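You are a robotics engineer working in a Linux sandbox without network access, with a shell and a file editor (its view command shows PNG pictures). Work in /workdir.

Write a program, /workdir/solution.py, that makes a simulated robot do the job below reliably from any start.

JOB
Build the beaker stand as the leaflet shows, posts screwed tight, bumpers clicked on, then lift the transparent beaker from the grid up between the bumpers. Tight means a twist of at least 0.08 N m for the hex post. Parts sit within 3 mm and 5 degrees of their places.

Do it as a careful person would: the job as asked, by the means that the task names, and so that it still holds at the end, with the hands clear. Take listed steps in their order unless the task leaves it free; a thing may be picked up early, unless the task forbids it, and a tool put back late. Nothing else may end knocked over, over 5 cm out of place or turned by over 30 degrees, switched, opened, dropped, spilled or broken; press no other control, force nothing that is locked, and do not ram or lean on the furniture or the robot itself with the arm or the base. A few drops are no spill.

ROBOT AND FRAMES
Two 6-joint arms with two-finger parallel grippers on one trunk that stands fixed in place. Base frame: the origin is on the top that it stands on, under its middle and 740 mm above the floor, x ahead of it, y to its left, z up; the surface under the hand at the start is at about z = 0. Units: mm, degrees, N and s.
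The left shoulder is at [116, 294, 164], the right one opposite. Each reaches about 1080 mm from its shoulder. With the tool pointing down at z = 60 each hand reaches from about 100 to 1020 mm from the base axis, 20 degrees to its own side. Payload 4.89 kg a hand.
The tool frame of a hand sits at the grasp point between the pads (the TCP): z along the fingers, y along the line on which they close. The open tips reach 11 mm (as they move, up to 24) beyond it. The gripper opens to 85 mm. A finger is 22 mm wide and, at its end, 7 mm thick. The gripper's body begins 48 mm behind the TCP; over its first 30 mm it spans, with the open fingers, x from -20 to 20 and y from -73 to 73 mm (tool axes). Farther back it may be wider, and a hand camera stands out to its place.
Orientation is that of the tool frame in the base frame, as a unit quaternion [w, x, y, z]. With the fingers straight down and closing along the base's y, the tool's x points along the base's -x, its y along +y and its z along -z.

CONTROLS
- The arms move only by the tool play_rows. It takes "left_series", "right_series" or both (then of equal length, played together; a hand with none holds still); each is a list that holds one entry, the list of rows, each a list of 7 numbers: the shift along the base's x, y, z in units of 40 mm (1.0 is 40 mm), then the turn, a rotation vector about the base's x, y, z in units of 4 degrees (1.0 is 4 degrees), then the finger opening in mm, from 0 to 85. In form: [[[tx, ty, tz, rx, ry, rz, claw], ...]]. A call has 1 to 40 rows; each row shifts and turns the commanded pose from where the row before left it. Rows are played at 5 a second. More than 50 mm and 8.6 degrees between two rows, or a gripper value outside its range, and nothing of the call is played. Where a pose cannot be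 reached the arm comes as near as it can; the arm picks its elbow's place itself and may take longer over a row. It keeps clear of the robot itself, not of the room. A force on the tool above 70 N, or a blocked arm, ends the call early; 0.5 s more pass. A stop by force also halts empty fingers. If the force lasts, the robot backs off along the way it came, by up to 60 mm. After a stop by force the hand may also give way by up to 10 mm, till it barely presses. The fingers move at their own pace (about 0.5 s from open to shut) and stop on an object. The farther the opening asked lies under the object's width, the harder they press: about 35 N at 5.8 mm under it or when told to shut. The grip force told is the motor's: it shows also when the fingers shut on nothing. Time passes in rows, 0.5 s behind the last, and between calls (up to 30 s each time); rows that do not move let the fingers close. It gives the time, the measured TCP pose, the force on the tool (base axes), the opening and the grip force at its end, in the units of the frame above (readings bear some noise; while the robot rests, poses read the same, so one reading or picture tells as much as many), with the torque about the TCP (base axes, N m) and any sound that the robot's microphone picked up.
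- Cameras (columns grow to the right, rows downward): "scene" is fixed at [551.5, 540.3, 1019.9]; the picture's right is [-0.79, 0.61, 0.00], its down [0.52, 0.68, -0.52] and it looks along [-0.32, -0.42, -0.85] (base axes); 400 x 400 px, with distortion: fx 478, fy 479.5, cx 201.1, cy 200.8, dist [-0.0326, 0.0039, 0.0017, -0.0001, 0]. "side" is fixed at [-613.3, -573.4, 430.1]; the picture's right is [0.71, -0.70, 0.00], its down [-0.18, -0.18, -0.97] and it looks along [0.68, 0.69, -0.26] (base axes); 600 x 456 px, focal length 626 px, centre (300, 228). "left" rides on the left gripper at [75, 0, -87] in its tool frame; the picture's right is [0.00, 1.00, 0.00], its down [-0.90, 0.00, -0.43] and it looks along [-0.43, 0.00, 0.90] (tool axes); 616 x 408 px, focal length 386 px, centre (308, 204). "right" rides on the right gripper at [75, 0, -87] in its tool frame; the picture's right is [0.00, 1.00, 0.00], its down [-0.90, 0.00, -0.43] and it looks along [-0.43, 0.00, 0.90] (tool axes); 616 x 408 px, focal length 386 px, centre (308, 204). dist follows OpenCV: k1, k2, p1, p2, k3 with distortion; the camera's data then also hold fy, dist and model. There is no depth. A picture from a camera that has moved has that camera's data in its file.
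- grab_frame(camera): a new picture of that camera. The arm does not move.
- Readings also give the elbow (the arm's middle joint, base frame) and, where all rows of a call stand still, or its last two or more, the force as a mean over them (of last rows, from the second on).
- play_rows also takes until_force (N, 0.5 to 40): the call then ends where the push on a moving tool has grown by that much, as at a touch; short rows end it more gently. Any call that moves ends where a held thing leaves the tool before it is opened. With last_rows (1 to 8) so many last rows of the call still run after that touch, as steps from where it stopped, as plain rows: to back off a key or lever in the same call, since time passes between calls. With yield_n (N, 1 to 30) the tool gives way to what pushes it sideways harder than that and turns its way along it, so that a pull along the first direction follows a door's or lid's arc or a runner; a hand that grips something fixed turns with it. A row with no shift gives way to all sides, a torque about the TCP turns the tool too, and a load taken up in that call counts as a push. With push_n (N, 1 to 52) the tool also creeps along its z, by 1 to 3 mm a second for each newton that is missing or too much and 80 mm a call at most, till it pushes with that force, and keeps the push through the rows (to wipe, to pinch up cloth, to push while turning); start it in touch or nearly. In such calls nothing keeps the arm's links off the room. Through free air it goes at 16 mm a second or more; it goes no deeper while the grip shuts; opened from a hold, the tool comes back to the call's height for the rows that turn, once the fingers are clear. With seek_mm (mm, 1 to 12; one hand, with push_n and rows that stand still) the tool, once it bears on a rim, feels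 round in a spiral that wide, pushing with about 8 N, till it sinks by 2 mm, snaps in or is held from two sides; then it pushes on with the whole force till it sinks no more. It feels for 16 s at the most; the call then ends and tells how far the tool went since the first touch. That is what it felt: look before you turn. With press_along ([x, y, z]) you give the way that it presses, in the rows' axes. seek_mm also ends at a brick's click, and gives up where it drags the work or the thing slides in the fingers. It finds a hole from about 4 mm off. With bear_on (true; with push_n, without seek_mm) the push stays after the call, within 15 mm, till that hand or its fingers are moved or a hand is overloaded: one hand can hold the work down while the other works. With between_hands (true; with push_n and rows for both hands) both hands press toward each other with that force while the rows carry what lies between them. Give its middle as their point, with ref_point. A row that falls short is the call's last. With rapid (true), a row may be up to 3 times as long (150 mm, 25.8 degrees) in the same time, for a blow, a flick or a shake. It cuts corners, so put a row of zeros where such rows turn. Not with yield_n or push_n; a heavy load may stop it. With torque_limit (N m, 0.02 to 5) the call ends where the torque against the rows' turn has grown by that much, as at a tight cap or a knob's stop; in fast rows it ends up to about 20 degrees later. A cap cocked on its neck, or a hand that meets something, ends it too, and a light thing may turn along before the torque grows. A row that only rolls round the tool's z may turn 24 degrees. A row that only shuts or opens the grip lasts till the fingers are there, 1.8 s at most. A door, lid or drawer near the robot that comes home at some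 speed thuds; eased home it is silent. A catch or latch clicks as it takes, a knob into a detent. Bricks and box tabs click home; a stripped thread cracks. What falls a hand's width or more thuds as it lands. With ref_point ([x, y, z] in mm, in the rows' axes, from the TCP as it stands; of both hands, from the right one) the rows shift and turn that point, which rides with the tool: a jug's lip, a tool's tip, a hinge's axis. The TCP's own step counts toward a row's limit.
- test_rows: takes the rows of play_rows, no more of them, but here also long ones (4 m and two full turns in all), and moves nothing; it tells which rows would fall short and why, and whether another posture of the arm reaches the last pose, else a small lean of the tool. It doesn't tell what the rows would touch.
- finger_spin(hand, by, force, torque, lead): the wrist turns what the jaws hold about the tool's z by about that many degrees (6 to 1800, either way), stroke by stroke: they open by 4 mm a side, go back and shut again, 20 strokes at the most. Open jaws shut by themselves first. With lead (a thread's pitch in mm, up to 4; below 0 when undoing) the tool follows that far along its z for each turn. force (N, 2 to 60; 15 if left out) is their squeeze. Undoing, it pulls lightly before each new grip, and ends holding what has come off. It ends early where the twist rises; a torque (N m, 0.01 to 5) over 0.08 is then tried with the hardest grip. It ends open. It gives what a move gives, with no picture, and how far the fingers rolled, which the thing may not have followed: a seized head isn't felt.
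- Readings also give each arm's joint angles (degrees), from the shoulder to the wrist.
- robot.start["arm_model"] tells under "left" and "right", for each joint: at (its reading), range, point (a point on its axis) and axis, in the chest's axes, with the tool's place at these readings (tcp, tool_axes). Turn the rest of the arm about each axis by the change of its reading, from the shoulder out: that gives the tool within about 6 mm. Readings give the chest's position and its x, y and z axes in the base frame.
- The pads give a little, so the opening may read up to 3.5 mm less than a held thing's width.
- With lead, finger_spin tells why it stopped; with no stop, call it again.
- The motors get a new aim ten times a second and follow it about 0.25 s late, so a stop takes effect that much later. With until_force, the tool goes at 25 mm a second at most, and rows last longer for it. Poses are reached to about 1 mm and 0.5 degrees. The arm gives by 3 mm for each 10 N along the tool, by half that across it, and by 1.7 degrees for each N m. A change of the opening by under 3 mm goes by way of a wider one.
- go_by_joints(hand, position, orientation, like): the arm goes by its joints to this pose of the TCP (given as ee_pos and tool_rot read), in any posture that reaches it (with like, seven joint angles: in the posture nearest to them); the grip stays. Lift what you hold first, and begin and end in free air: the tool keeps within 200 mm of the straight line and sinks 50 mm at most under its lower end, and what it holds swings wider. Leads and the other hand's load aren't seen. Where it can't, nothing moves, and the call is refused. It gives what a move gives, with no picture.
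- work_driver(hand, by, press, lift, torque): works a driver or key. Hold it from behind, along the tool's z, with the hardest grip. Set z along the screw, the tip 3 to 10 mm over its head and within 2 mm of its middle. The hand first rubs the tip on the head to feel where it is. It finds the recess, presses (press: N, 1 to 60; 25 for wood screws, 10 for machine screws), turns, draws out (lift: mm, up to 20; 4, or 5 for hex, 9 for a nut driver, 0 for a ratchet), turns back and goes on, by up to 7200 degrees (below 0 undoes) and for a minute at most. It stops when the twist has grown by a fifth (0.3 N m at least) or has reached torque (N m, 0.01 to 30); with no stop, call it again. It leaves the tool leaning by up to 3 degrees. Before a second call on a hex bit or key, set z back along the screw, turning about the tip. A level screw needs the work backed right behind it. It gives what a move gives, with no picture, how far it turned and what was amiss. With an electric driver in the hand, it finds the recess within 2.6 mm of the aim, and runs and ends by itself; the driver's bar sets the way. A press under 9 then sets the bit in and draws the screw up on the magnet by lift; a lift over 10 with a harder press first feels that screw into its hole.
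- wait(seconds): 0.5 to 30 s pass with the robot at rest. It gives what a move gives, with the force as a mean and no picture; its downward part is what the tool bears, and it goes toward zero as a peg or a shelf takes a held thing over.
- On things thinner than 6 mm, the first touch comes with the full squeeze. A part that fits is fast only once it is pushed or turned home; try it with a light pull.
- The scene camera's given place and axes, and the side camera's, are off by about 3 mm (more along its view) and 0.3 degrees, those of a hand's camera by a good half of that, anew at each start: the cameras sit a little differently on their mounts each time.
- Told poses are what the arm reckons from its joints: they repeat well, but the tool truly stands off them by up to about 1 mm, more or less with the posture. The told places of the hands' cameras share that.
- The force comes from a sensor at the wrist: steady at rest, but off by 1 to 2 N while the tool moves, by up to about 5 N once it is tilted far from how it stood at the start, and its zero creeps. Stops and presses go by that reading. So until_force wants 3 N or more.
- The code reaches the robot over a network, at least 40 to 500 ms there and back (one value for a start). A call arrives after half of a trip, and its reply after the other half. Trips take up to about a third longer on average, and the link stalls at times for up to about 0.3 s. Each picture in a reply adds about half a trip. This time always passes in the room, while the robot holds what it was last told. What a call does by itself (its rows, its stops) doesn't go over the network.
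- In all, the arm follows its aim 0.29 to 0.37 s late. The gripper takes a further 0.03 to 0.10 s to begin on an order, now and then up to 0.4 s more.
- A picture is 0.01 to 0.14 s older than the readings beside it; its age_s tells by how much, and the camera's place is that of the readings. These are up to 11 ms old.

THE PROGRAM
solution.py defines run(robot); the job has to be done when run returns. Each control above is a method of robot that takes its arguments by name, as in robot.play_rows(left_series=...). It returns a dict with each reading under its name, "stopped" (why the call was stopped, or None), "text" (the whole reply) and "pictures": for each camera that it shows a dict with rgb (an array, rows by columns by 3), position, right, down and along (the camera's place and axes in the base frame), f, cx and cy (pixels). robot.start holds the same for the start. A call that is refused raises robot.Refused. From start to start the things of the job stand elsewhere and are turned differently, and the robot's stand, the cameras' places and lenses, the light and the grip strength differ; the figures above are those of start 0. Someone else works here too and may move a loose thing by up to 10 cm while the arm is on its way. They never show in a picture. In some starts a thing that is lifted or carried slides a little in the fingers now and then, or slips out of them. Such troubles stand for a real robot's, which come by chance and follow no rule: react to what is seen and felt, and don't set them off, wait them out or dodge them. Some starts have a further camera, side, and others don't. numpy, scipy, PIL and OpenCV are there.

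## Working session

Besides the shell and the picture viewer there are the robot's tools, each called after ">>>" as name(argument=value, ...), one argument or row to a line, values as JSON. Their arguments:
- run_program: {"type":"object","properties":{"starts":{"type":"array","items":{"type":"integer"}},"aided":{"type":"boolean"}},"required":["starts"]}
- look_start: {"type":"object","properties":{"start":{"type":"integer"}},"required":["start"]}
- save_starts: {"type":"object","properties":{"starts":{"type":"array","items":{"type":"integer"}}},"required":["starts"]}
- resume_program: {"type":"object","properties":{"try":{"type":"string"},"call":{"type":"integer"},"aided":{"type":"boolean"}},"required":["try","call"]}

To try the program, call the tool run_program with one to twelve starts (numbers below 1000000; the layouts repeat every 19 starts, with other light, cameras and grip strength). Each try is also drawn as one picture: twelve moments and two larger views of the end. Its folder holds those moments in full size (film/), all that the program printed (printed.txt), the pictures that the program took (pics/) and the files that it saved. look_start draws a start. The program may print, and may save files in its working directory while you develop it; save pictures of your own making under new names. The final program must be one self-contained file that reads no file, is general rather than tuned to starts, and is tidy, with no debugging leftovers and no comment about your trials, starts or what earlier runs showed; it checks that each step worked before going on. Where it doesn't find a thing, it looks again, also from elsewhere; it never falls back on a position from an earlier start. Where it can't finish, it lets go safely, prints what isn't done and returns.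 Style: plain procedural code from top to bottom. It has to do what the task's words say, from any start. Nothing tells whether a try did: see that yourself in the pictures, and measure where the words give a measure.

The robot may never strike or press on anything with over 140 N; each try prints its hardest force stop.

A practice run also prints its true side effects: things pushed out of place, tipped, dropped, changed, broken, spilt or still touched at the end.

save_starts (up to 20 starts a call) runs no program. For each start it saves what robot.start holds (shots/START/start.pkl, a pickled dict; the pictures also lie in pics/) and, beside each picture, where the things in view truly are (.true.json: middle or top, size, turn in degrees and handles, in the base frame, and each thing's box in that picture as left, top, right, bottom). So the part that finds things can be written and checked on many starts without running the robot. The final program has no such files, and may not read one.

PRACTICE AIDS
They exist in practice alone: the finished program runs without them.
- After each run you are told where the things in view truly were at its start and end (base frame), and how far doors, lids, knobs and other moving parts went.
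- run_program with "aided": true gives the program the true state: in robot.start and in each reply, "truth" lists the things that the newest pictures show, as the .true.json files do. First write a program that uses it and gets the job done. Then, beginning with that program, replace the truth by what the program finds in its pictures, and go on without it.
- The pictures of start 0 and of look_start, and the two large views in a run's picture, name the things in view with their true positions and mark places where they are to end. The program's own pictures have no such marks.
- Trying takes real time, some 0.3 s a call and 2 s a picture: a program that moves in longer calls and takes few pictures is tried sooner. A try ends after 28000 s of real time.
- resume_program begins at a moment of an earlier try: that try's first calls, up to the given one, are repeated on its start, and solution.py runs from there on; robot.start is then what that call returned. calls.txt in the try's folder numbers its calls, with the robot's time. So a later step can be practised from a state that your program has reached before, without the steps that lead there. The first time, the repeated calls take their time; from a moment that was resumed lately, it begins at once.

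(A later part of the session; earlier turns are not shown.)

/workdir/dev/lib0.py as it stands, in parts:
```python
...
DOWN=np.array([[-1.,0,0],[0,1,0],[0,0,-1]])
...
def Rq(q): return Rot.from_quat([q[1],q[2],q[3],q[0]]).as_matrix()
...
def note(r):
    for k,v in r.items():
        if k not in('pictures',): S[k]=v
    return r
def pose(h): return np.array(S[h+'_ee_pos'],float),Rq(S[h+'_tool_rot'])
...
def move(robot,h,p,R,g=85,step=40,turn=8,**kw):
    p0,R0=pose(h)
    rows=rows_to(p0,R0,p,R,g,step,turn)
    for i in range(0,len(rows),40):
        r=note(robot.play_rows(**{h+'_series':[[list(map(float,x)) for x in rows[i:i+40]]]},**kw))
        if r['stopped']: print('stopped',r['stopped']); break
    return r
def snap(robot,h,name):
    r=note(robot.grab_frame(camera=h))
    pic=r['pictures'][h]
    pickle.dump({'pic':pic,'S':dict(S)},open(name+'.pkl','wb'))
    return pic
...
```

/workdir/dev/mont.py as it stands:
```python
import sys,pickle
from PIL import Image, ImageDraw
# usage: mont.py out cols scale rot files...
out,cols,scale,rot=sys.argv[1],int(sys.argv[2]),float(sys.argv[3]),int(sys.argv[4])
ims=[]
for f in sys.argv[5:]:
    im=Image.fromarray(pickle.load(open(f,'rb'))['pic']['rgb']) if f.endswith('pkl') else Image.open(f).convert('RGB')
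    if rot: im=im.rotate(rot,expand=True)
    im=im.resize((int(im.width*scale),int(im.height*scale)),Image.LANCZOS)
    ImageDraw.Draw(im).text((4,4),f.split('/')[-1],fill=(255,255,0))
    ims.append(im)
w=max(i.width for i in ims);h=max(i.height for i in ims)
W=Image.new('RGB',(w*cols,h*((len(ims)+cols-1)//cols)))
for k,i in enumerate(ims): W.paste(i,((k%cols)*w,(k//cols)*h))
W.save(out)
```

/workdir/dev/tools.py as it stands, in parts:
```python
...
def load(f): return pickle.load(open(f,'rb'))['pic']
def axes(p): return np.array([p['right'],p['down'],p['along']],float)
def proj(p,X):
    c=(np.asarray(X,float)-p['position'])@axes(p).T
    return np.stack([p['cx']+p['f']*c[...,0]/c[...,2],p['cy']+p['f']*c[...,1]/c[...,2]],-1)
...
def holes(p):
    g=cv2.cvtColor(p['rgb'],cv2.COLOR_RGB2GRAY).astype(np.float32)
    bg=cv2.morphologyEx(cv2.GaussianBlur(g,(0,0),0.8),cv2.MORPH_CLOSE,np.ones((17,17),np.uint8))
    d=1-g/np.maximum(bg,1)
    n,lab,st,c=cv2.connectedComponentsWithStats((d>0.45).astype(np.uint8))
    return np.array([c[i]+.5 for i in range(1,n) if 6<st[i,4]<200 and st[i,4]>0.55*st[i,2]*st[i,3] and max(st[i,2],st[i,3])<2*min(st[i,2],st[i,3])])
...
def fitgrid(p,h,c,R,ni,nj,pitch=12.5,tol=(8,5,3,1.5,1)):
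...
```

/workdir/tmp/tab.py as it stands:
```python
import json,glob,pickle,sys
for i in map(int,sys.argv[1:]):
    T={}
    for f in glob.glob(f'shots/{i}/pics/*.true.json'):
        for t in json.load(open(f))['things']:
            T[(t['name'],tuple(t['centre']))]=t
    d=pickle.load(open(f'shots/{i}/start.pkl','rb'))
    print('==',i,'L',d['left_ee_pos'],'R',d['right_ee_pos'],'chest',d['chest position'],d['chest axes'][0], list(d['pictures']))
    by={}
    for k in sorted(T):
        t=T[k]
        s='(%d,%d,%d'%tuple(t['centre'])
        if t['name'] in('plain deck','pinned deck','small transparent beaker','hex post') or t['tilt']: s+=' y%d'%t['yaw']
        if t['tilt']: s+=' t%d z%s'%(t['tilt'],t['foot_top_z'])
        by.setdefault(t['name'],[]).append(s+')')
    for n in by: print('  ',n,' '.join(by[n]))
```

View /workdir/tmp/a.png

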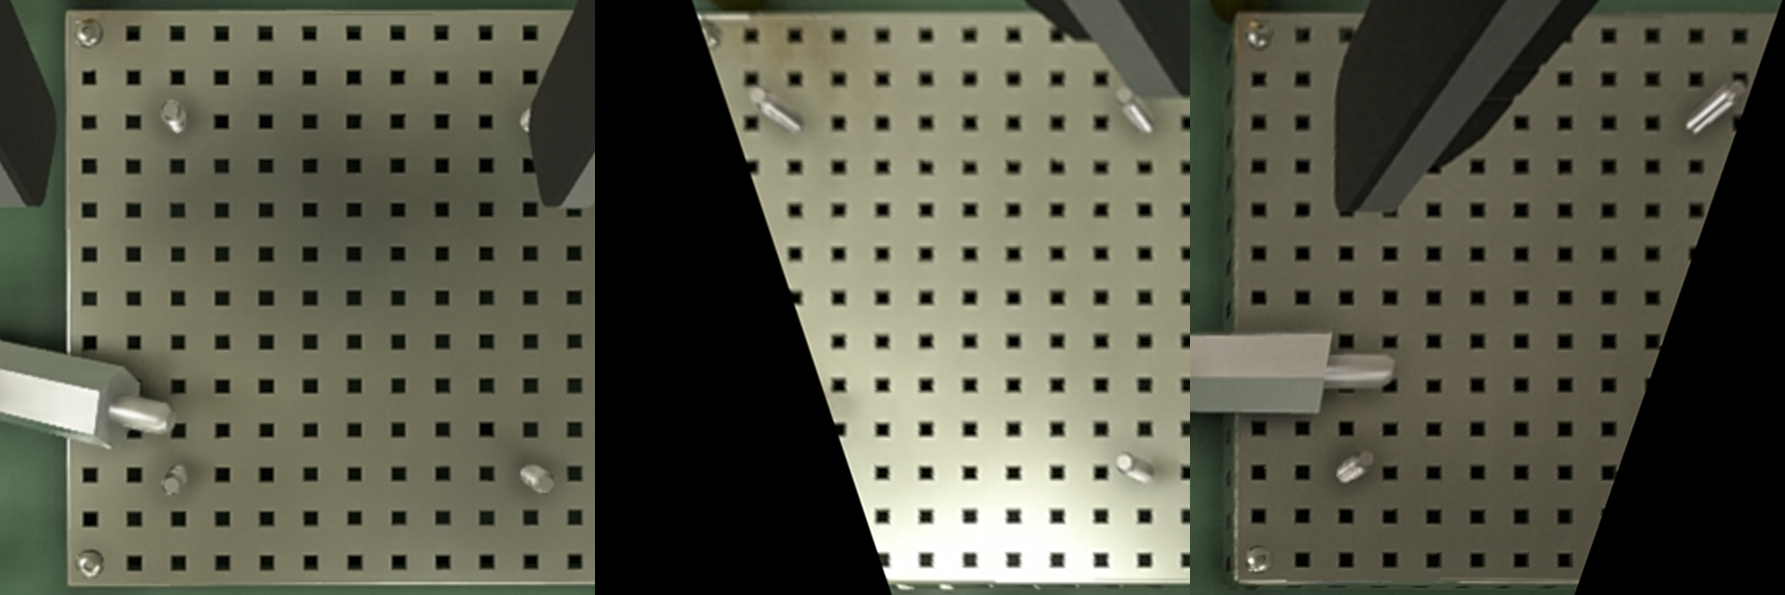

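```bash
cd /workdir; cat > tmp/bundle.py <<'E'
import sys; sys.path.insert(0,'dev')
from tools import *
np.set_printoptions(precision=2,suppress=True)
G=np.array([[(i-6),(j-11),0] for i in range(13) for j in range(23)],float)
obs=[]
for nm,c0 in [('base',[368,-151,15]),('base2',[368,-149.5,15]),('beaker',[368,-153,15]),('beaker2',[368,-153,15]),('beaker3',[366,-151.4,15]),('bump',[367,-150.5,15]),('rack',[368,-149,12]),('rack2',[367,-149,12])]:
    p=load(f'runs/004_start1/{nm}.pkl')
    h=holes(p)
    c,R,n,e=fitgrid(p,h,c0,np.eye(3),13,23)
    print(nm,c,Rot.from_matrix(R).as_rotvec(degrees=True),n,e)
    d,i=cKDTree(h).query(proj(p,G*12.5@R.T+c)); m=d<1
    obs.append((p,G[m],h[i[m]],nm.startswith('rack')))
def f(x):
    r=[]
    for p,g,uv,l in obs:
        k=x[5+6*l:11+6*l]
        A=axes(p); q=dict(p); q['position']=p['position']+k[:3]@A
        A2=Rot.from_rotvec(k[3:],degrees=True).as_matrix()@A
        q['right'],q['down'],q['along']=A2
        r.append((proj(q,g*x[4]@Rot.from_euler('z',x[3],degrees=True).as_matrix().T+x[:3])-uv).ravel()/3)
    r.append(x[5:]/np.array([1.,1,1,.1,.1,.1]*2)*.3)
    return np.concatenate(r)
s=least_squares(f,[368,-151,12,0,12.5]+[0]*12)
print(s.x,np.sqrt(np.mean(s.fun**2))*3)
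E
python3 tmp/bundle.py
```

```text
base [ 368.43 -150.85   15.28] [0.18 0.04 0.13] 223 0.15447445601600326
base2 [ 368.1  -150.45   13.23] [ 0.13 -0.07  0.15] 198 0.1942665390359728
beaker [ 367.89 -153.53   15.04] [ 0.17 -0.16  0.14] 159 0.16568056608651027
beaker2 [ 367.34 -153.43   15.37] [ 0.21 -0.1   0.14] 181 0.1811433027784752
beaker3 [ 365.69 -151.38   14.8 ] [-0.02 -0.04  0.16] 80 0.13707607994281296
bump [ 366.09 -150.87   13.67] [ 0.14 -0.09  0.1 ] 52 0.1803128363919207
rack [ 367.89 -148.98   12.38] [-0.07 -0.23  0.14] 107 0.16514082934928137
rack2 [ 367.2  -149.09   12.21] [ 0.08 -0.01  0.1 ] 100 0.147701427680121
[ 367.54 -149.95   12.29    0.11   12.7     1.95   -0.19   -2.1    -0.13
    0.12   -0.01    2.53    0.64   -3.67   -0.17    0.06   -0.02] 0.2980765960489451
```

```bash
cd /workdir; cat >> dev/lib0.py <<'E'
def show(tag,r,h):
    std=('clock','left_','right_','chest')
    extra=[l for l in r['text'].split('\n') if not l.startswith(std) and 'joints allow' not in l]
    R=Rq(r[h+'_tool_rot'])
    print(tag,'t',r['clock'],'p',r[h+'_ee_pos'],'rv',np.round(Rot.from_matrix(R@DOWN.T).as_rotvec(degrees=True),1),'F',r[h+'_force'],'T',r[h+'_ft_torque'],'o',r[h+'_opening'],'g',r[h+'_grip_force'],extra)
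def play(robot,h,rows,**kw):
    return note(robot.play_rows(**{h+'_series':[[list(map(float,x)) for x in rows]]},**kw))
def truth(r,name):
    return [(t['centre'],t['yaw'],t['tilt']) for t in r.get('truth',[]) if t['name']==name]
E
cat > dev/e3.py <<'E'
def run(robot):
    note(robot.start); h='left'
    move(robot,'right',[400,-400,300],DOWN)
    for k,(src,dst) in enumerate([((286,145),(317.2,64.3)),((341,145),(418.8+2,64.3+1.5))]):
        move(robot,h,[src[0],src[1],250],DOWN,45)
        move(robot,h,[src[0],src[1],130],DOWN,45)
        snap(robot,h,'a%d'%k)
        r=move(robot,h,[src[0],src[1],60],DOWN,45,step=20); show('down',r,h)
        r=play(robot,h,[[0]*6+[0]]); show('shut',r,h)
        snap(robot,h,'b%d'%k)
        r=move(robot,h,[src[0],src[1],130],DOWN,0,step=15); show('up',r,h)
        r=move(robot,h,[dst[0],dst[1],130],DOWN,0); show('over',r,h)
        r=move(robot,h,[dst[0],dst[1],86],DOWN,0); show('over',r,h)
        snap(robot,h,'c%d'%k)
        r=play(robot,h,[[0,0,-.05,0,0,0,0]]*15,until_force=4); show('touch',r,h)
        r=play(robot,h,[[0,0,0,0,0,0,0]]*3,push_n=8,seek_mm=4); show('seek',r,h)
        snap(robot,h,'d%d'%k)
        for j in range(4):
            r=note(robot.finger_spin(hand=h,by=720,force=15,torque=0.15,lead=1.25)); show('spin',r,h)
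            g=note(robot.grab_frame(camera=h)); print(truth(g,'hex post'))
        p,R=pose(h)
        move(robot,h,[p[0],p[1],150],R,45)
        g=note(robot.grab_frame(camera=h)); print(truth(g,'hex post'))
E
cat dev/lib0.py dev/e3.py > solution.py
```

```text
(no output)
```

>>> run_program(
  starts=[11],
  aided=true,
)

```text
start 11: the program ran to its end; ended at 270 s after 47 calls; force stops 0; side effects: none; picture: runs/005_start11/film.png
truly, at the start (base frame, mm): brass spacer middle [494.0, -13.0, 35.0], turned -84.0 degrees; brass spacer middle [539.0, 68.0, 35.0], turned -77.0 degrees; brass spacer middle [106.0, 201.0, 35.0], turned 1.0 degrees; brass spacer middle [479.0, 50.0, 35.0], turned -131.0 degrees; plain deck middle [404.0, 338.0, 25.0], turned -64.0 degrees; pinned deck middle [435.0, -371.0, 20.0], turned -107.0 degrees; small transparent beaker middle [353.0, -173.0, 72.0], turned 35.0 degrees; hex post middle [286.0, 145.0, 44.0], turned -90.0 degrees; hex post middle [341.0, 145.0, 44.0], turned -90.0 degrees; hex post middle [396.0, 145.0, 44.0], turned -90.0 degrees; hex post middle [451.0, 145.0, 44.0], turned -90.0 degrees; guide bumper middle [190.0, 26.0, 11.0], turned -79.0 degrees; guide bumper middle [238.0, 26.0, 11.0], turned -115.0 degrees; guide bumper middle [211.0, -84.0, 11.0], turned 94.0 degrees; guide bumper middle [254.0, -187.0, 11.0], turned -81.0 degrees; leaflet middle [674.0, -71.0, 133.0], turned -92.0 degrees
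truly, at the end (base frame, mm): brass spacer middle [494.0, -13.0, 35.0], turned -84.0 degrees; brass spacer middle [539.0, 68.0, 35.0], turned -77.0 degrees; brass spacer middle [106.0, 201.0, 35.0], turned 1.0 degrees; brass spacer middle [479.0, 50.0, 35.0], turned -131.0 degrees; plain deck middle [404.0, 338.0, 25.0], turned -64.0 degrees; pinned deck middle [435.0, -371.0, 20.0], turned -107.0 degrees; small transparent beaker middle [353.0, -173.0, 72.0], turned 35.0 degrees; hex post middle [318.0, 67.0, 51.0], turned -90.0 degrees; hex post middle [341.0, 145.0, 44.0], turned -90.0 degrees; hex post middle [396.0, 145.0, 44.0], turned -90.0 degrees; hex post middle [451.0, 145.0, 44.0], turned -90.0 degrees; guide bumper middle [190.0, 26.0, 11.0], turned -79.0 degrees; guide bumper middle [238.0, 26.0, 11.0], turned -115.0 degrees; guide bumper middle [211.0, -84.0, 11.0], turned 94.0 degrees; guide bumper middle [254.0, -187.0, 11.0], turned -81.0 degrees; leaflet middle [674.0, -71.0, 133.0], turned -92.0 degrees
int 6 at its end (1 is at the shoulder); short by 5.0 mm and 8.0 degrees)']
over t 242.3 p [320.1, 75.8, 166.1] rv [ -1.5  -0.8 149.4] F [0.3, 0.6, -0.3] T [-0.07, 0.06, 0.0] o 0.0 g 35.1 ['left hand out of reach, approached as far as the arm can: row 1 (row 1: joint 6 at its end (1 is at the shoulder); short by 6.0 mm and 8.0 degrees)']
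over t 243.6 p [319.2, 75.2, 166.3] rv [ -1.4  -0.8 149.4] F [0.1, 0.4, -0.2] T [-0.05, 0.04, 0.01] o 0.0 g 35.6 ['left hand out of reach, approached as far as the arm can: row 1 (row 1: joint 6 at its end (1 is at the shoulder); short by 7.0 mm and 8.0 degrees)']
touch t 248.2 p [319.1, 75.4, 136.2] rv [ -1.4  -0.8 149.4] F [0.1, 0.0, -0.6] T [0.0, 0.02, 0.03] o 0.0 g 35.7 []
seek t 254.8 p [321.8, 74.7, 107.3] rv [ -1.9  -0.5 149.4] F [-0.1, 0.3, 0.9] T [-0.01, -0.03, 0.01] o 0.0 g 36.0 ['the left tool went since the first touch: [1.7, -0.1, -4.9]', 'stopped in row 3 (left hand): it sank and bears again, or is held from two sides; the commanded pose is now the measured one']
spin t 258.0 p [321.7, 74.8, 107.3] rv [ -1.7  -0.5 149.4] F [-0.1, 0.4, 0.3] T [-0.04, -0.01, 0.01] o 0.0 g 35.6 ['fingers rolled: 0.0', 'strokes: 0', 'stopped: the jaws are shut, and hold nothing']
[([318.0, 66.0, 51.0], -90.0, 1), ([341.0, 145.0, 44.0], -90.0, 0), ([396.0, 145.0, 44.0], -90.0, 0), ([451.0, 145.0, 44.0], -90.0, 0)]
spin t 261.1 p [321.7, 74.8, 107.3] rv [ -1.7  -0.5 149.4] F [0.0, 0.4, 0.3] T [-0.04, -0.01, 0.01] o 0.0 g 35.5 ['fingers rolled: 0.0', 'strokes: 0', 'stopped: the jaws are shut, and hold nothing']
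[([318.0, 66.0, 51.0], -90.0, 1), ([341.0, 145.0, 44.0], -90.0, 0), ([396.0, 145.0, 44.0], -90.0, 0), ([451.0, 145.0, 44.0], -90.0, 0)]
spin t 264.2 p [321.7, 74.8, 107.3] rv [ -1.7  -0.5 149.4] F [0.1, 0.3, 0.4] T [-0.02, 0.01, 0.01] o 0.0 g 35.9 ['fingers rolled: 0.0', 'strokes: 0', 'stopped: the jaws are shut, and hold nothing']
[([318.0, 66.0, 51.0], -90.0, 1), ([341.0, 145.0, 44.0], -90.0, 0), ([396.0, 145.0, 44.0], -90.0, 0), ([451.0, 145.0, 44.0], -90.0, 0)]
spin t 267.3 p [321.7, 74.8, 107.3] rv [ -1.7  -0.5 149.4] F [0.1, 0.3, 0.3] T [-0.01, 0.0, 0.01] o 0.0 g 35.4 ['fingers rolled: 0.0', 'strokes: 0', 'stopped: the jaws are shut, and hold nothing']
[([318.0, 66.0, 51.0], -90.0, 1), ([341.0, 145.0, 44.0], -90.0, 0), ([396.0, 145.0, 44.0], -90.0, 0), ([451.0, 145.0, 44.0], -90.0, 0)]
[([318.0, 67.0, 51.0], -90.0, 0), ([341.0, 145.0, 44.0], -90.0, 0), ([396.0, 145.0, 44.0], -90.0, 0), ([451.0, 145.0, 44.0], -90.0, 0)]
```

```bash
cd /workdir; head -20 runs/005_start11/printed.txt | cut -c1-420; python3 dev/mont.py tmp/a.png 2 1.2 180 runs/005_start11/{a0,b0,c0,d0}.pkl
```

```text
down t 8.7 p [285.8, 145.1, 60.3] rv [-0.2  0.1  0. ] F [-0.1, 0.1, 0.5] T [0.0, -0.02, 0.01] o 45.1 g 0.1 []
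shut t 10.1 p [285.8, 145.1, 60.6] rv [-0.2  0.1  0. ] F [0.0, 0.5, 0.2] T [0.0, 0.02, 0.01] o 18.9 g 43.7 []
up t 12.9 p [285.6, 144.7, 129.6] rv [ 0.  -0.2  0. ] F [0.0, 0.0, -1.3] T [-0.01, -0.01, 0.01] o 18.9 g 44.1 []
over t 14.5 p [317.0, 63.9, 129.2] rv [-0.1  0.1  0.1] F [0.0, 0.4, -0.7] T [-0.06, 0.0, 0.0] o 18.9 g 43.6 []
over t 16.0 p [317.2, 64.3, 86.6] rv [-0.1  0.1  0.1] F [-0.1, 0.0, -0.7] T [0.0, -0.01, 0.02] o 18.9 g 43.8 []
touch t 19.8 p [316.7, 64.7, 67.1] rv [-0.1  0.1  0.1] F [0.0, 0.2, 0.4] T [-0.03, 0.02, 0.01] o 18.9 g 43.5 ["stopped in row 12 (left hand): the force on the tool changed by as much as was asked; the commanded pose now lies on the row's line, as far along as the tool got"]
seek t 37.4 p [318.2, 67.8, 66.9] rv [-0.1 -0.1  0.9] F [2.0, -1.7, 6.1] T [-0.15, -0.04, 0.04] o 18.9 g 43.4 ['the left tool went since the first touch: [1.1, 2.9, 0.0]']
spin t 79.1 p [317.9, 68.8, 66.6] rv [   0.9    0.4 -179.4] F [0.1, 0.2, -0.4] T [-0.03, 0.04, 0.0] o 28.8 g 0.1 ['fingers rolled: 720.0', 'strokes: 5']
[([319.0, 69.0, 51.0], -89.0, 0), ([341.0, 145.0, 44.0], -90.0, 0), ([396.0, 145.0, 44.0], -90.0, 0), ([451.0, 145.0, 44.0], -90.0, 0)]
spin t 129.4 p [317.5, 67.5, 66.6] rv [   1.3   -0.  -179.9] F [0.0, -0.1, -0.4] T [0.01, 0.01, 0.0] o 28.8 g 0.1 ['fingers rolled: 720.0', 'strokes: 5']
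[([318.0, 68.0, 51.0], -90.0, 0), ([341.0, 145.0, 44.0], -90.0, 0), ([396.0, 145.0, 44.0], -90.0, 0), ([451.0, 145.0, 44.0], -90.0, 0)]
spin t 179.9 p [317.2, 68.5, 66.1] rv [ -1.1   0.2 179.9] F [0.4, -0.3, -0.2] T [0.05, 0.05, 0.01] o 28.8 g 0.0 ['fingers rolled: 720.0', 'strokes: 5']
[([318.0, 68.0, 51.0], -91.0, 0), ([341.0, 145.0, 44.0], -90.0, 0), ([396.0, 145.0, 44.0], -90.0, 0), ([451.0, 145.0, 44.0], -90.0, 0)]
spin t 229.4 p [318.9, 67.8, 65.0] rv [ -1.1   1.3 179.9] F [-0.2, 0.1, -0.2] T [-0.01, -0.01, 0.01] o 28.8 g 0.1 ['fingers rolled: 720.0', 'strokes: 5']
[([318.0, 67.0, 51.0], -90.0, 0), ([341.0, 145.0, 44.0], -90.0, 0), ([396.0, 145.0, 44.0], -90.0, 0), ([451.0, 145.0, 44.0], -90.0, 0)]
[([318.0, 67.0, 51.0], -90.0, 0), ([341.0, 145.0, 44.0], -90.0, 0), ([396.0, 145.0, 44.0], -90.0, 0), ([451.0, 145.0, 44.0], -90.0, 0)]
down t 237.2 p [320.7, 77.7, 166.2] rv [ -0.9   0.2 150.1] F [0.1, 0.4, -0.4] T [-0.04, 0.03, 0.01] o 44.8 g 0.1 ['left hand out of reach, approached as far as the arm can: row 1 (row 1: joint 6 at its end (1 is at the shoulder); short by 7.0 mm and 8.0 degrees)']
shut t 239.3 p [320.7, 77.8, 166.2] rv [ -1.2  -0.2 149.7] F [0.1, 0.1, -0.4] T [-0.01, 0.02, 0.0] o 0.0 g 35.7 []
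up t 241.1 p [319.8, 76.9, 166.2] rv [ -1.2  -0.2 149.7] F [0.1, 0.1, -0.4] T [0.01, 0.02, 0.01] o 0.0 g 35.3 ['left hand out of reach, approached as far as the arm can: row 1 (row 1: joint 6 at its end (1 is at the shoulder); short by 5.0 mm and 8.0 degrees)']
over t 242.3 p [320.1, 75.8, 166.1] rv [ -1.5  -0.8 149.4] F [0.3, 0.6, -0.3] T [-0.07, 0.06, 0.0] o 0.0 g 35.1 ['left hand out of reach, approached as far as the arm can: row 1 (row 1: joint 6 at its end (1 is at the shoulder); short by 6.0 mm and 8.0 degrees)']
```

View /workdir/tmp/a.png

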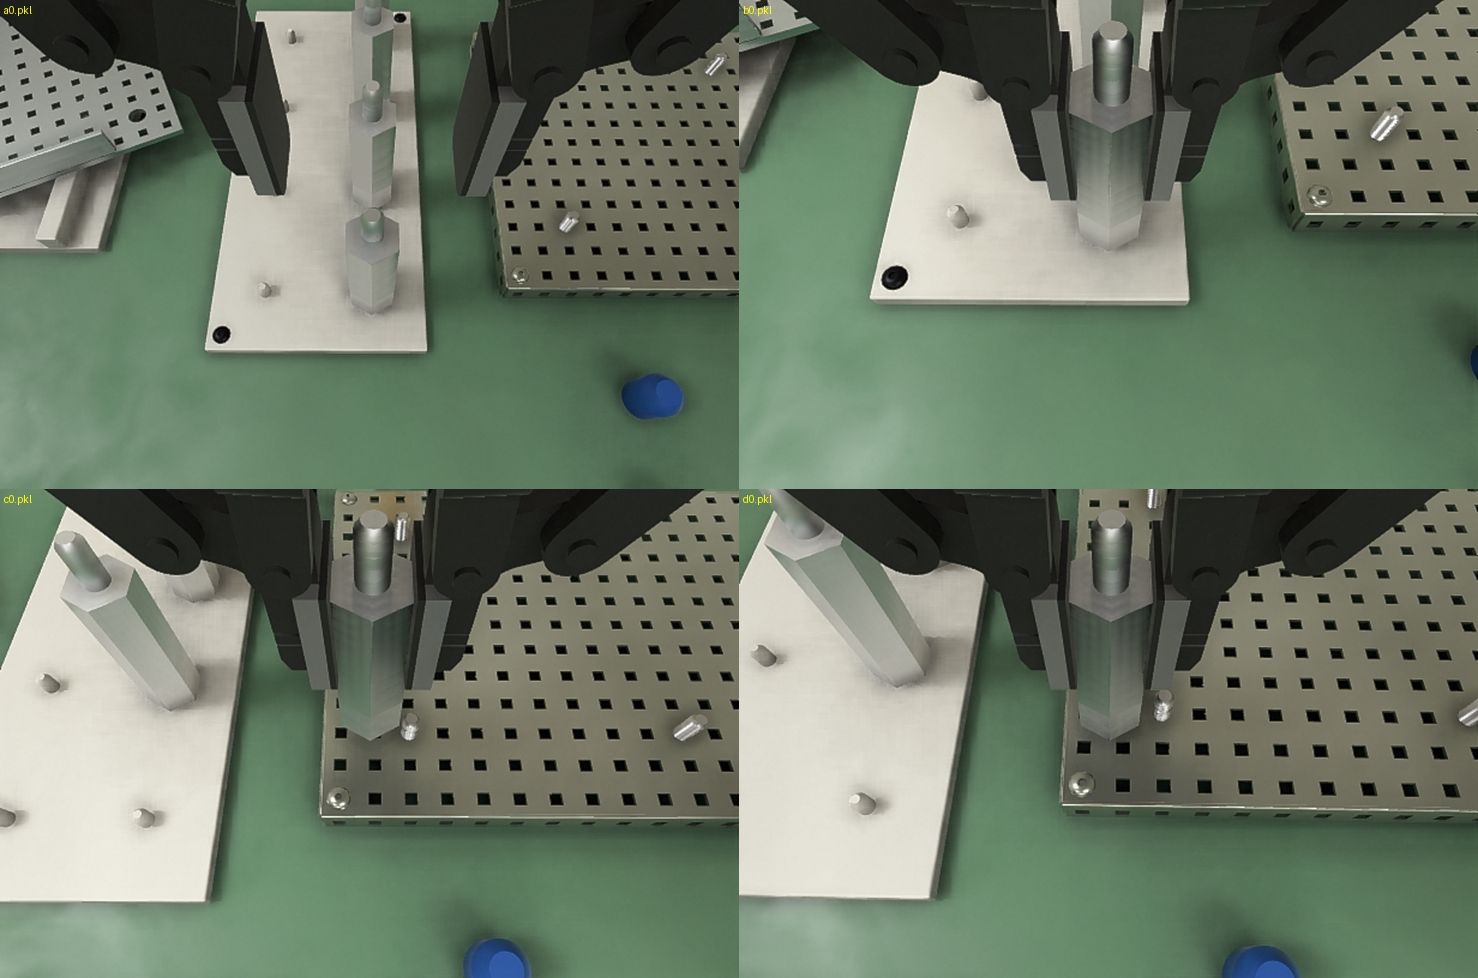

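```bash
cd /workdir
cat > dev/motion.py <<'E'
import numpy as np, json, pickle, time
from scipy.spatial.transform import Rotation
DOWN=np.diag([-1.,1,-1]); UP=np.array([0,0,1.])
S={}
def rot(v): return Rotation.from_rotvec(np.asarray(v,float),degrees=True).as_matrix()
def rotvec(R): return Rotation.from_matrix(R).as_rotvec(degrees=True)
def Rz(a): return rot([0,0,a])
def Ry(a): return rot([0,a,0])
def Rx(a): return rot([a,0,0])
def Rq(q): return Rotation.from_quat([q[1],q[2],q[3],q[0]]).as_matrix()
def note(r):
    S.update({k:v for k,v in r.items() if k!='pictures'}); return r
def pose(h): return np.array(S[h+'_ee_pos'],float),Rq(S[h+'_tool_rot'])
def split(R):
    z=R[:,2]; ax=np.cross(-UP,z); s=np.linalg.norm(ax)
    sw=ax/max(s,1e-9)*np.degrees(np.arctan2(s,-z[2]))
    M=rot(-sw)@R@DOWN.T
    return sw,np.degrees(np.arctan2(M[1,0],M[0,0]))
def play(robot,h,rows,**kw):
    for i in range(0,len(rows),40):
        r=note(robot.play_rows(**{h+'_series':[[list(map(float,x)) for x in rows[i:i+40]]]},**kw))
        if r['stopped']: break
    return r
def move(robot,h,p,R,g=85,step=40,turn=8,**kw):
    p0,R0=pose(h); s0,y0=split(R0); s1,y1=split(R)
    j7=S[h+'_joint angles'][6]; sg=1 if h=='left' else -1
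    dy=(y1-y0+180)%360-180
    if abs(j7+sg*dy)>185: dy-=360*np.sign(dy)
    d=np.array(p,float)-p0
    n=max(1,int(np.ceil(max(np.linalg.norm(d)/step,np.hypot(dy,np.linalg.norm(s1-s0))/turn))))
    Rs=[rot(s0+(s1-s0)*k/n)@Rz(y0+dy*k/n)@DOWN for k in range(n+1)]
    rows=[list(d/n/40)+list(rotvec(Rs[k+1]@Rs[k].T)/4)+[g] for k in range(n)]
    r=play(robot,h,rows,**kw)
    if r['stopped']: print('stopped',r['stopped'])
    return r
def snap(robot,h,name):
    r=note(robot.grab_frame(camera=h))
    pic=r['pictures'][h]
    pickle.dump({'pic':pic,'S':dict(S)},open(name+'.pkl','wb'))
    return r
CAM=np.array([75.,0,-87]); ALONG=np.array([-0.431,0,0.9024])
def look_pose(target,dist,R):
    return np.array(target,float)-R@ALONG*dist-R@CAM
def show(tag,r,h):
    std=('clock','left_','right_','chest')
    extra=[l[:110] for l in r['text'].split('\n') if not l.startswith(std) and 'joints allow' not in l]
    sw,y=split(Rq(r[h+'_tool_rot']))
    print(tag,'t',r['clock'],'p',r[h+'_ee_pos'],'r',np.round([sw[0],sw[1],y],1),'F',r[h+'_force'],'T',r[h+'_ft_torque'],'o',r[h+'_opening'],'g',r[h+'_grip_force'],'j7',r[h+'_joint angles'][6],extra)
def truth(r,name):
    return [(t['centre'],t['yaw'],t['tilt']) for t in r.get('truth',[]) if t['name']==name]
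E
cat > dev/e3.py <<'E'
def run(robot):
    note(robot.start); h='left'
    move(robot,'right',[400,-400,300],DOWN)
    for k,(src,dst) in enumerate([((286,145),(317.2,50.8)),((341,145),(418.8+2,50.8+1.5)),((396,145),(418.8-1,-50.8+.5))]):
        move(robot,h,[src[0],src[1],250],DOWN,45)
        r=move(robot,h,[src[0],src[1],60],DOWN,45,step=20)
        r=play(robot,h,[[0]*6+[0]])
        r=move(robot,h,[src[0],src[1],160],DOWN,0,step=15)
        r=move(robot,h,[dst[0],dst[1],160],DOWN,0)
        r=move(robot,h,[dst[0],dst[1],86],DOWN,0); show('over',r,h)
        r=play(robot,h,[[0,0,-.025,0,0,0,0]]*30,until_force=4); show('touch',r,h)
        r=play(robot,h,[[0,0,0,0,0,0,0]]*3,push_n=8,seek_mm=4); show('seek',r,h)
        g=snap(robot,h,'d%d'%k); print(truth(g,'hex post')[k])
        for j in range(5):
            r=note(robot.finger_spin(hand=h,by=540,force=15,torque=0.15,lead=1.25)); show('spin',r,h)
            g=note(robot.grab_frame(camera=h)); print([t for t in truth(g,'hex post') if abs(t[0][0]-dst[0])<9 and abs(t[0][1]-dst[1])<9])
            if 'stopped' in r['text']: break
        p,R=pose(h)
        move(robot,h,[p[0],p[1],150],R,45)
E
cat dev/motion.py dev/e3.py > solution.py
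```

```text
(no output)
```

>>> run_program(
  starts=[11],
  aided=true,
)

```text
start 11: the program ran to its end; ended at 318 s after 43 calls; force stops 0; side effects: none; picture: runs/006_start11/film.png
truly, at the start (base frame, mm): brass spacer middle [494.0, -13.0, 35.0], turned -84.0 degrees; brass spacer middle [539.0, 68.0, 35.0], turned -77.0 degrees; brass spacer middle [106.0, 201.0, 35.0], turned 1.0 degrees; brass spacer middle [479.0, 50.0, 35.0], turned -131.0 degrees; plain deck middle [404.0, 338.0, 25.0], turned -64.0 degrees; pinned deck middle [435.0, -371.0, 20.0], turned -107.0 degrees; small transparent beaker middle [353.0, -173.0, 72.0], turned 35.0 degrees; hex post middle [286.0, 145.0, 44.0], turned -90.0 degrees; hex post middle [341.0, 145.0, 44.0], turned -90.0 degrees; hex post middle [396.0, 145.0, 44.0], turned -90.0 degrees; hex post middle [451.0, 145.0, 44.0], turned -90.0 degrees; guide bumper middle [190.0, 26.0, 11.0], turned -79.0 degrees; guide bumper middle [238.0, 26.0, 11.0], turned -115.0 degrees; guide bumper middle [211.0, -84.0, 11.0], turned 94.0 degrees; guide bumper middle [254.0, -187.0, 11.0], turned -81.0 degrees; leaflet middle [674.0, -71.0, 133.0], turned -92.0 degrees
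truly, at the end (base frame, mm): brass spacer middle [494.0, -13.0, 35.0], turned -84.0 degrees; brass spacer middle [539.0, 68.0, 35.0], turned -77.0 degrees; brass spacer middle [106.0, 201.0, 35.0], turned 1.0 degrees; brass spacer middle [479.0, 50.0, 35.0], turned -131.0 degrees; plain deck middle [404.0, 338.0, 25.0], turned -64.0 degrees; pinned deck middle [435.0, -371.0, 20.0], turned -107.0 degrees; small transparent beaker middle [353.0, -173.0, 72.0], turned 35.0 degrees; hex post middle [317.0, 51.0, 51.0], turned -89.0 degrees; hex post middle [419.0, 51.0, 51.0], turned -90.0 degrees; hex post middle [419.0, -51.0, 51.0], turned -90.0 degrees; hex post middle [451.0, 145.0, 44.0], turned -90.0 degrees; guide bumper middle [190.0, 26.0, 11.0], turned -79.0 degrees; guide bumper middle [238.0, 26.0, 11.0], turned -115.0 degrees; guide bumper middle [211.0, -84.0, 11.0], turned 94.0 degrees; guide bumper middle [254.0, -187.0, 11.0], turned -81.0 degrees; leaflet middle [674.0, -71.0, 133.0], turned -92.0 degrees
205e+02] F [0.0, 0.1, -0.5] T [0.0, 0.0, -0.01] o 28.8 g 0.2 j7 -82.9 ['fingers rolled: 486.0', 'strokes: 5', 'stopped: the twist at the wrist rose to the torque asked for']
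[([317.0, 51.0, 51.0], -89.0, 0)]
over t 124.2 p [421.0, 53.1, 85.5] r [-0.1  0.2 -0. ] F [-0.1, 0.0, -0.8] T [0.01, -0.02, 0.02] o 18.9 g 44.1 j7 30.3 []
touch t 127.3 p [421.3, 53.0, 78.6] r [-0.1  0.2 -0. ] F [0.1, 0.0, -0.2] T [0.01, 0.03, 0.0] o 18.9 g 43.6 j7 30.3 ['stopped in row 11 (left hand): the force on the tool changed by as much as was asked; the commanded pose now l']
seek t 133.1 p [418.8, 50.7, 69.9] r [-0.3  0.1 -0. ] F [-0.3, 0.1, 0.8] T [0.0, -0.04, 0.0] o 19.2 g 43.4 j7 30.6 ['the left tool went since the first touch: [-2.5, -2.1, -8.7]', 'stopped in row 3 (left hand): it sank and bears again, or is held from two sides; the commanded pose is now th']
([419.0, 51.0, 54.0], -90.0, 0)
spin t 164.2 p [419.7, 50.7, 68.1] r [   0.    -0.  -179.8] F [0.0, 0.3, -0.5] T [-0.04, 0.0, 0.0] o 28.8 g 0.1 j7 -149.1 ['fingers rolled: 540.0', 'strokes: 4']
[([419.0, 51.0, 52.0], 90.0, 0)]
spin t 210.0 p [419.5, 50.7, 66.6] r [-6.000e-01  1.000e-01 -1.207e+02] F [0.0, 0.1, -0.3] T [-0.01, -0.01, 0.01] o 28.8 g 0.0 j7 -90.2 ['fingers rolled: 483.0', 'strokes: 5', 'stopped: the twist at the wrist rose to the torque asked for']
[([419.0, 51.0, 51.0], -90.0, 0)]
over t 227.5 p [417.8, -50.0, 86.0] r [-0.2 -0.1  0. ] F [-0.1, -0.3, -0.5] T [0.06, 0.0, 0.01] o 19.2 g 43.8 j7 39.5 []
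touch t 232.0 p [419.2, -50.9, 70.2] r [-0.3 -0.2  0. ] F [2.6, -2.6, 0.1] T [-0.09, -0.05, 0.02] o 18.9 g 43.9 j7 39.5 ['stopped in row 18 (left hand): the force on the tool changed by as much as was asked; the commanded pose now l']
seek t 238.2 p [419.3, -50.9, 70.2] r [-0.3 -0.1 -0.1] F [-0.5, -0.7, 0.9] T [-0.02, -0.04, 0.02] o 18.9 g 44.2 j7 39.4 ['the left tool went since the first touch: [0.1, 0.0, 0.0]', 'stopped in row 3 (left hand): it sank and bears again, or is held from two sides; the commanded pose is now th']
([419.0, -51.0, 54.0], -90.0, 0)
spin t 268.6 p [419.6, -50.9, 68.5] r [   0.2    0.3 -180. ] F [-0.1, 0.0, 0.1] T [0.0, 0.0, 0.02] o 28.8 g 0.1 j7 -140.5 ['fingers rolled: 540.0', 'strokes: 4']
[([419.0, -51.0, 52.0], 90.0, 0)]
spin t 315.1 p [419.1, -50.9, 66.3] r [   0.7   -0.5 -120.4] F [-0.1, 0.3, -0.1] T [-0.05, -0.02, 0.0] o 28.8 g 0.1 j7 -80.4 ['fingers rolled: 486.0', 'strokes: 5', 'stopped: the twist at the wrist rose to the torque asked for']
[([419.0, -51.0, 51.0], -90.0, 0)]
```

```bash
cd /workdir; cat $(ls -d runs/* | tail -1)/printed.txt | head -30 | cut -c1-330
```

```text
over t 15.2 p [317.0, 51.0, 86.2] r [-0.2 -0.   0. ] F [-0.3, 0.3, -0.6] T [-0.04, -0.03, 0.01] o 18.9 g 43.8 j7 37.8 []
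touch t 19.6 p [317.7, 50.8, 70.7] r [-0.2 -0.1  0. ] F [-0.2, -0.1, 0.1] T [0.02, -0.05, 0.01] o 18.9 g 43.8 j7 37.8 ['stopped in row 17 (left hand): the force on the tool changed by as much as was asked; the commanded pose now l']
seek t 29.8 p [317.9, 50.7, 70.6] r [ 0.   0.2 -0.5] F [0.6, 1.2, 0.1] T [0.02, -0.12, 0.02] o 18.9 g 43.5 j7 37.2 ['the left tool went since the first touch: [0.2, -0.1, -0.1]', 'stopped in row 3 (left hand): it sank and bears again, or is held from two sides; the commanded pose is now th']
([317.0, 51.0, 54.0], -91.0, 0)
spin t 60.6 p [318.4, 50.5, 68.9] r [ -0.   -0.6 179.5] F [-0.4, 0.2, -0.3] T [-0.03, -0.05, 0.0] o 28.8 g 0.2 j7 -142.5 ['fingers rolled: 540.0', 'strokes: 4']
[([317.0, 51.0, 52.0], 89.0, 0)]
spin t 107.3 p [317.8, 50.6, 66.9] r [-5.000e-01 -1.000e-01 -1.205e+02] F [0.0, 0.1, -0.5] T [0.0, 0.0, -0.01] o 28.8 g 0.2 j7 -82.9 ['fingers rolled: 486.0', 'strokes: 5', 'stopped: the twist at the wrist rose to the torque asked for']
[([317.0, 51.0, 51.0], -89.0, 0)]
over t 124.2 p [421.0, 53.1, 85.5] r [-0.1  0.2 -0. ] F [-0.1, 0.0, -0.8] T [0.01, -0.02, 0.02] o 18.9 g 44.1 j7 30.3 []
touch t 127.3 p [421.3, 53.0, 78.6] r [-0.1  0.2 -0. ] F [0.1, 0.0, -0.2] T [0.01, 0.03, 0.0] o 18.9 g 43.6 j7 30.3 ['stopped in row 11 (left hand): the force on the tool changed by as much as was asked; the commanded pose now l']
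seek t 133.1 p [418.8, 50.7, 69.9] r [-0.3  0.1 -0. ] F [-0.3, 0.1, 0.8] T [0.0, -0.04, 0.0] o 19.2 g 43.4 j7 30.6 ['the left tool went since the first touch: [-2.5, -2.1, -8.7]', 'stopped in row 3 (left hand): it sank and bears again, or is held from two sides; the commanded pose is now th']
([419.0, 51.0, 54.0], -90.0, 0)
spin t 164.2 p [419.7, 50.7, 68.1] r [   0.    -0.  -179.8] F [0.0, 0.3, -0.5] T [-0.04, 0.0, 0.0] o 28.8 g 0.1 j7 -149.1 ['fingers rolled: 540.0', 'strokes: 4']
[([419.0, 51.0, 52.0], 90.0, 0)]
spin t 210.0 p [419.5, 50.7, 66.6] r [-6.000e-01  1.000e-01 -1.207e+02] F [0.0, 0.1, -0.3] T [-0.01, -0.01, 0.01] o 28.8 g 0.0 j7 -90.2 ['fingers rolled: 483.0', 'strokes: 5', 'stopped: the twist at the wrist rose to the torque asked for']
[([419.0, 51.0, 51.0], -90.0, 0)]
over t 227.5 p [417.8, -50.0, 86.0] r [-0.2 -0.1  0. ] F [-0.1, -0.3, -0.5] T [0.06, 0.0, 0.01] o 19.2 g 43.8 j7 39.5 []
touch t 232.0 p [419.2, -50.9, 70.2] r [-0.3 -0.2  0. ] F [2.6, -2.6, 0.1] T [-0.09, -0.05, 0.02] o 18.9 g 43.9 j7 39.5 ['stopped in row 18 (left hand): the force on the tool changed by as much as was asked; the commanded pose now l']
seek t 238.2 p [419.3, -50.9, 70.2] r [-0.3 -0.1 -0.1] F [-0.5, -0.7, 0.9] T [-0.02, -0.04, 0.02] o 18.9 g 44.2 j7 39.4 ['the left tool went since the first touch: [0.1, 0.0, 0.0]', 'stopped in row 3 (left hand): it sank and bears again, or is held from two sides; the commanded pose is now th']
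([419.0, -51.0, 54.0], -90.0, 0)
spin t 268.6 p [419.6, -50.9, 68.5] r [   0.2    0.3 -180. ] F [-0.1, 0.0, 0.1] T [0.0, 0.0, 0.02] o 28.8 g 0.1 j7 -140.5 ['fingers rolled: 540.0', 'strokes: 4']
[([419.0, -51.0, 52.0], 90.0, 0)]
spin t 315.1 p [419.1, -50.9, 66.3] r [   0.7   -0.5 -120.4] F [-0.1, 0.3, -0.1] T [-0.05, -0.02, 0.0] o 28.8 g 0.1 j7 -80.4 ['fingers rolled: 486.0', 'strokes: 5', 'stopped: the twist at the wrist rose to the torque asked for']
[([419.0, -51.0, 51.0], -90.0, 0)]
```

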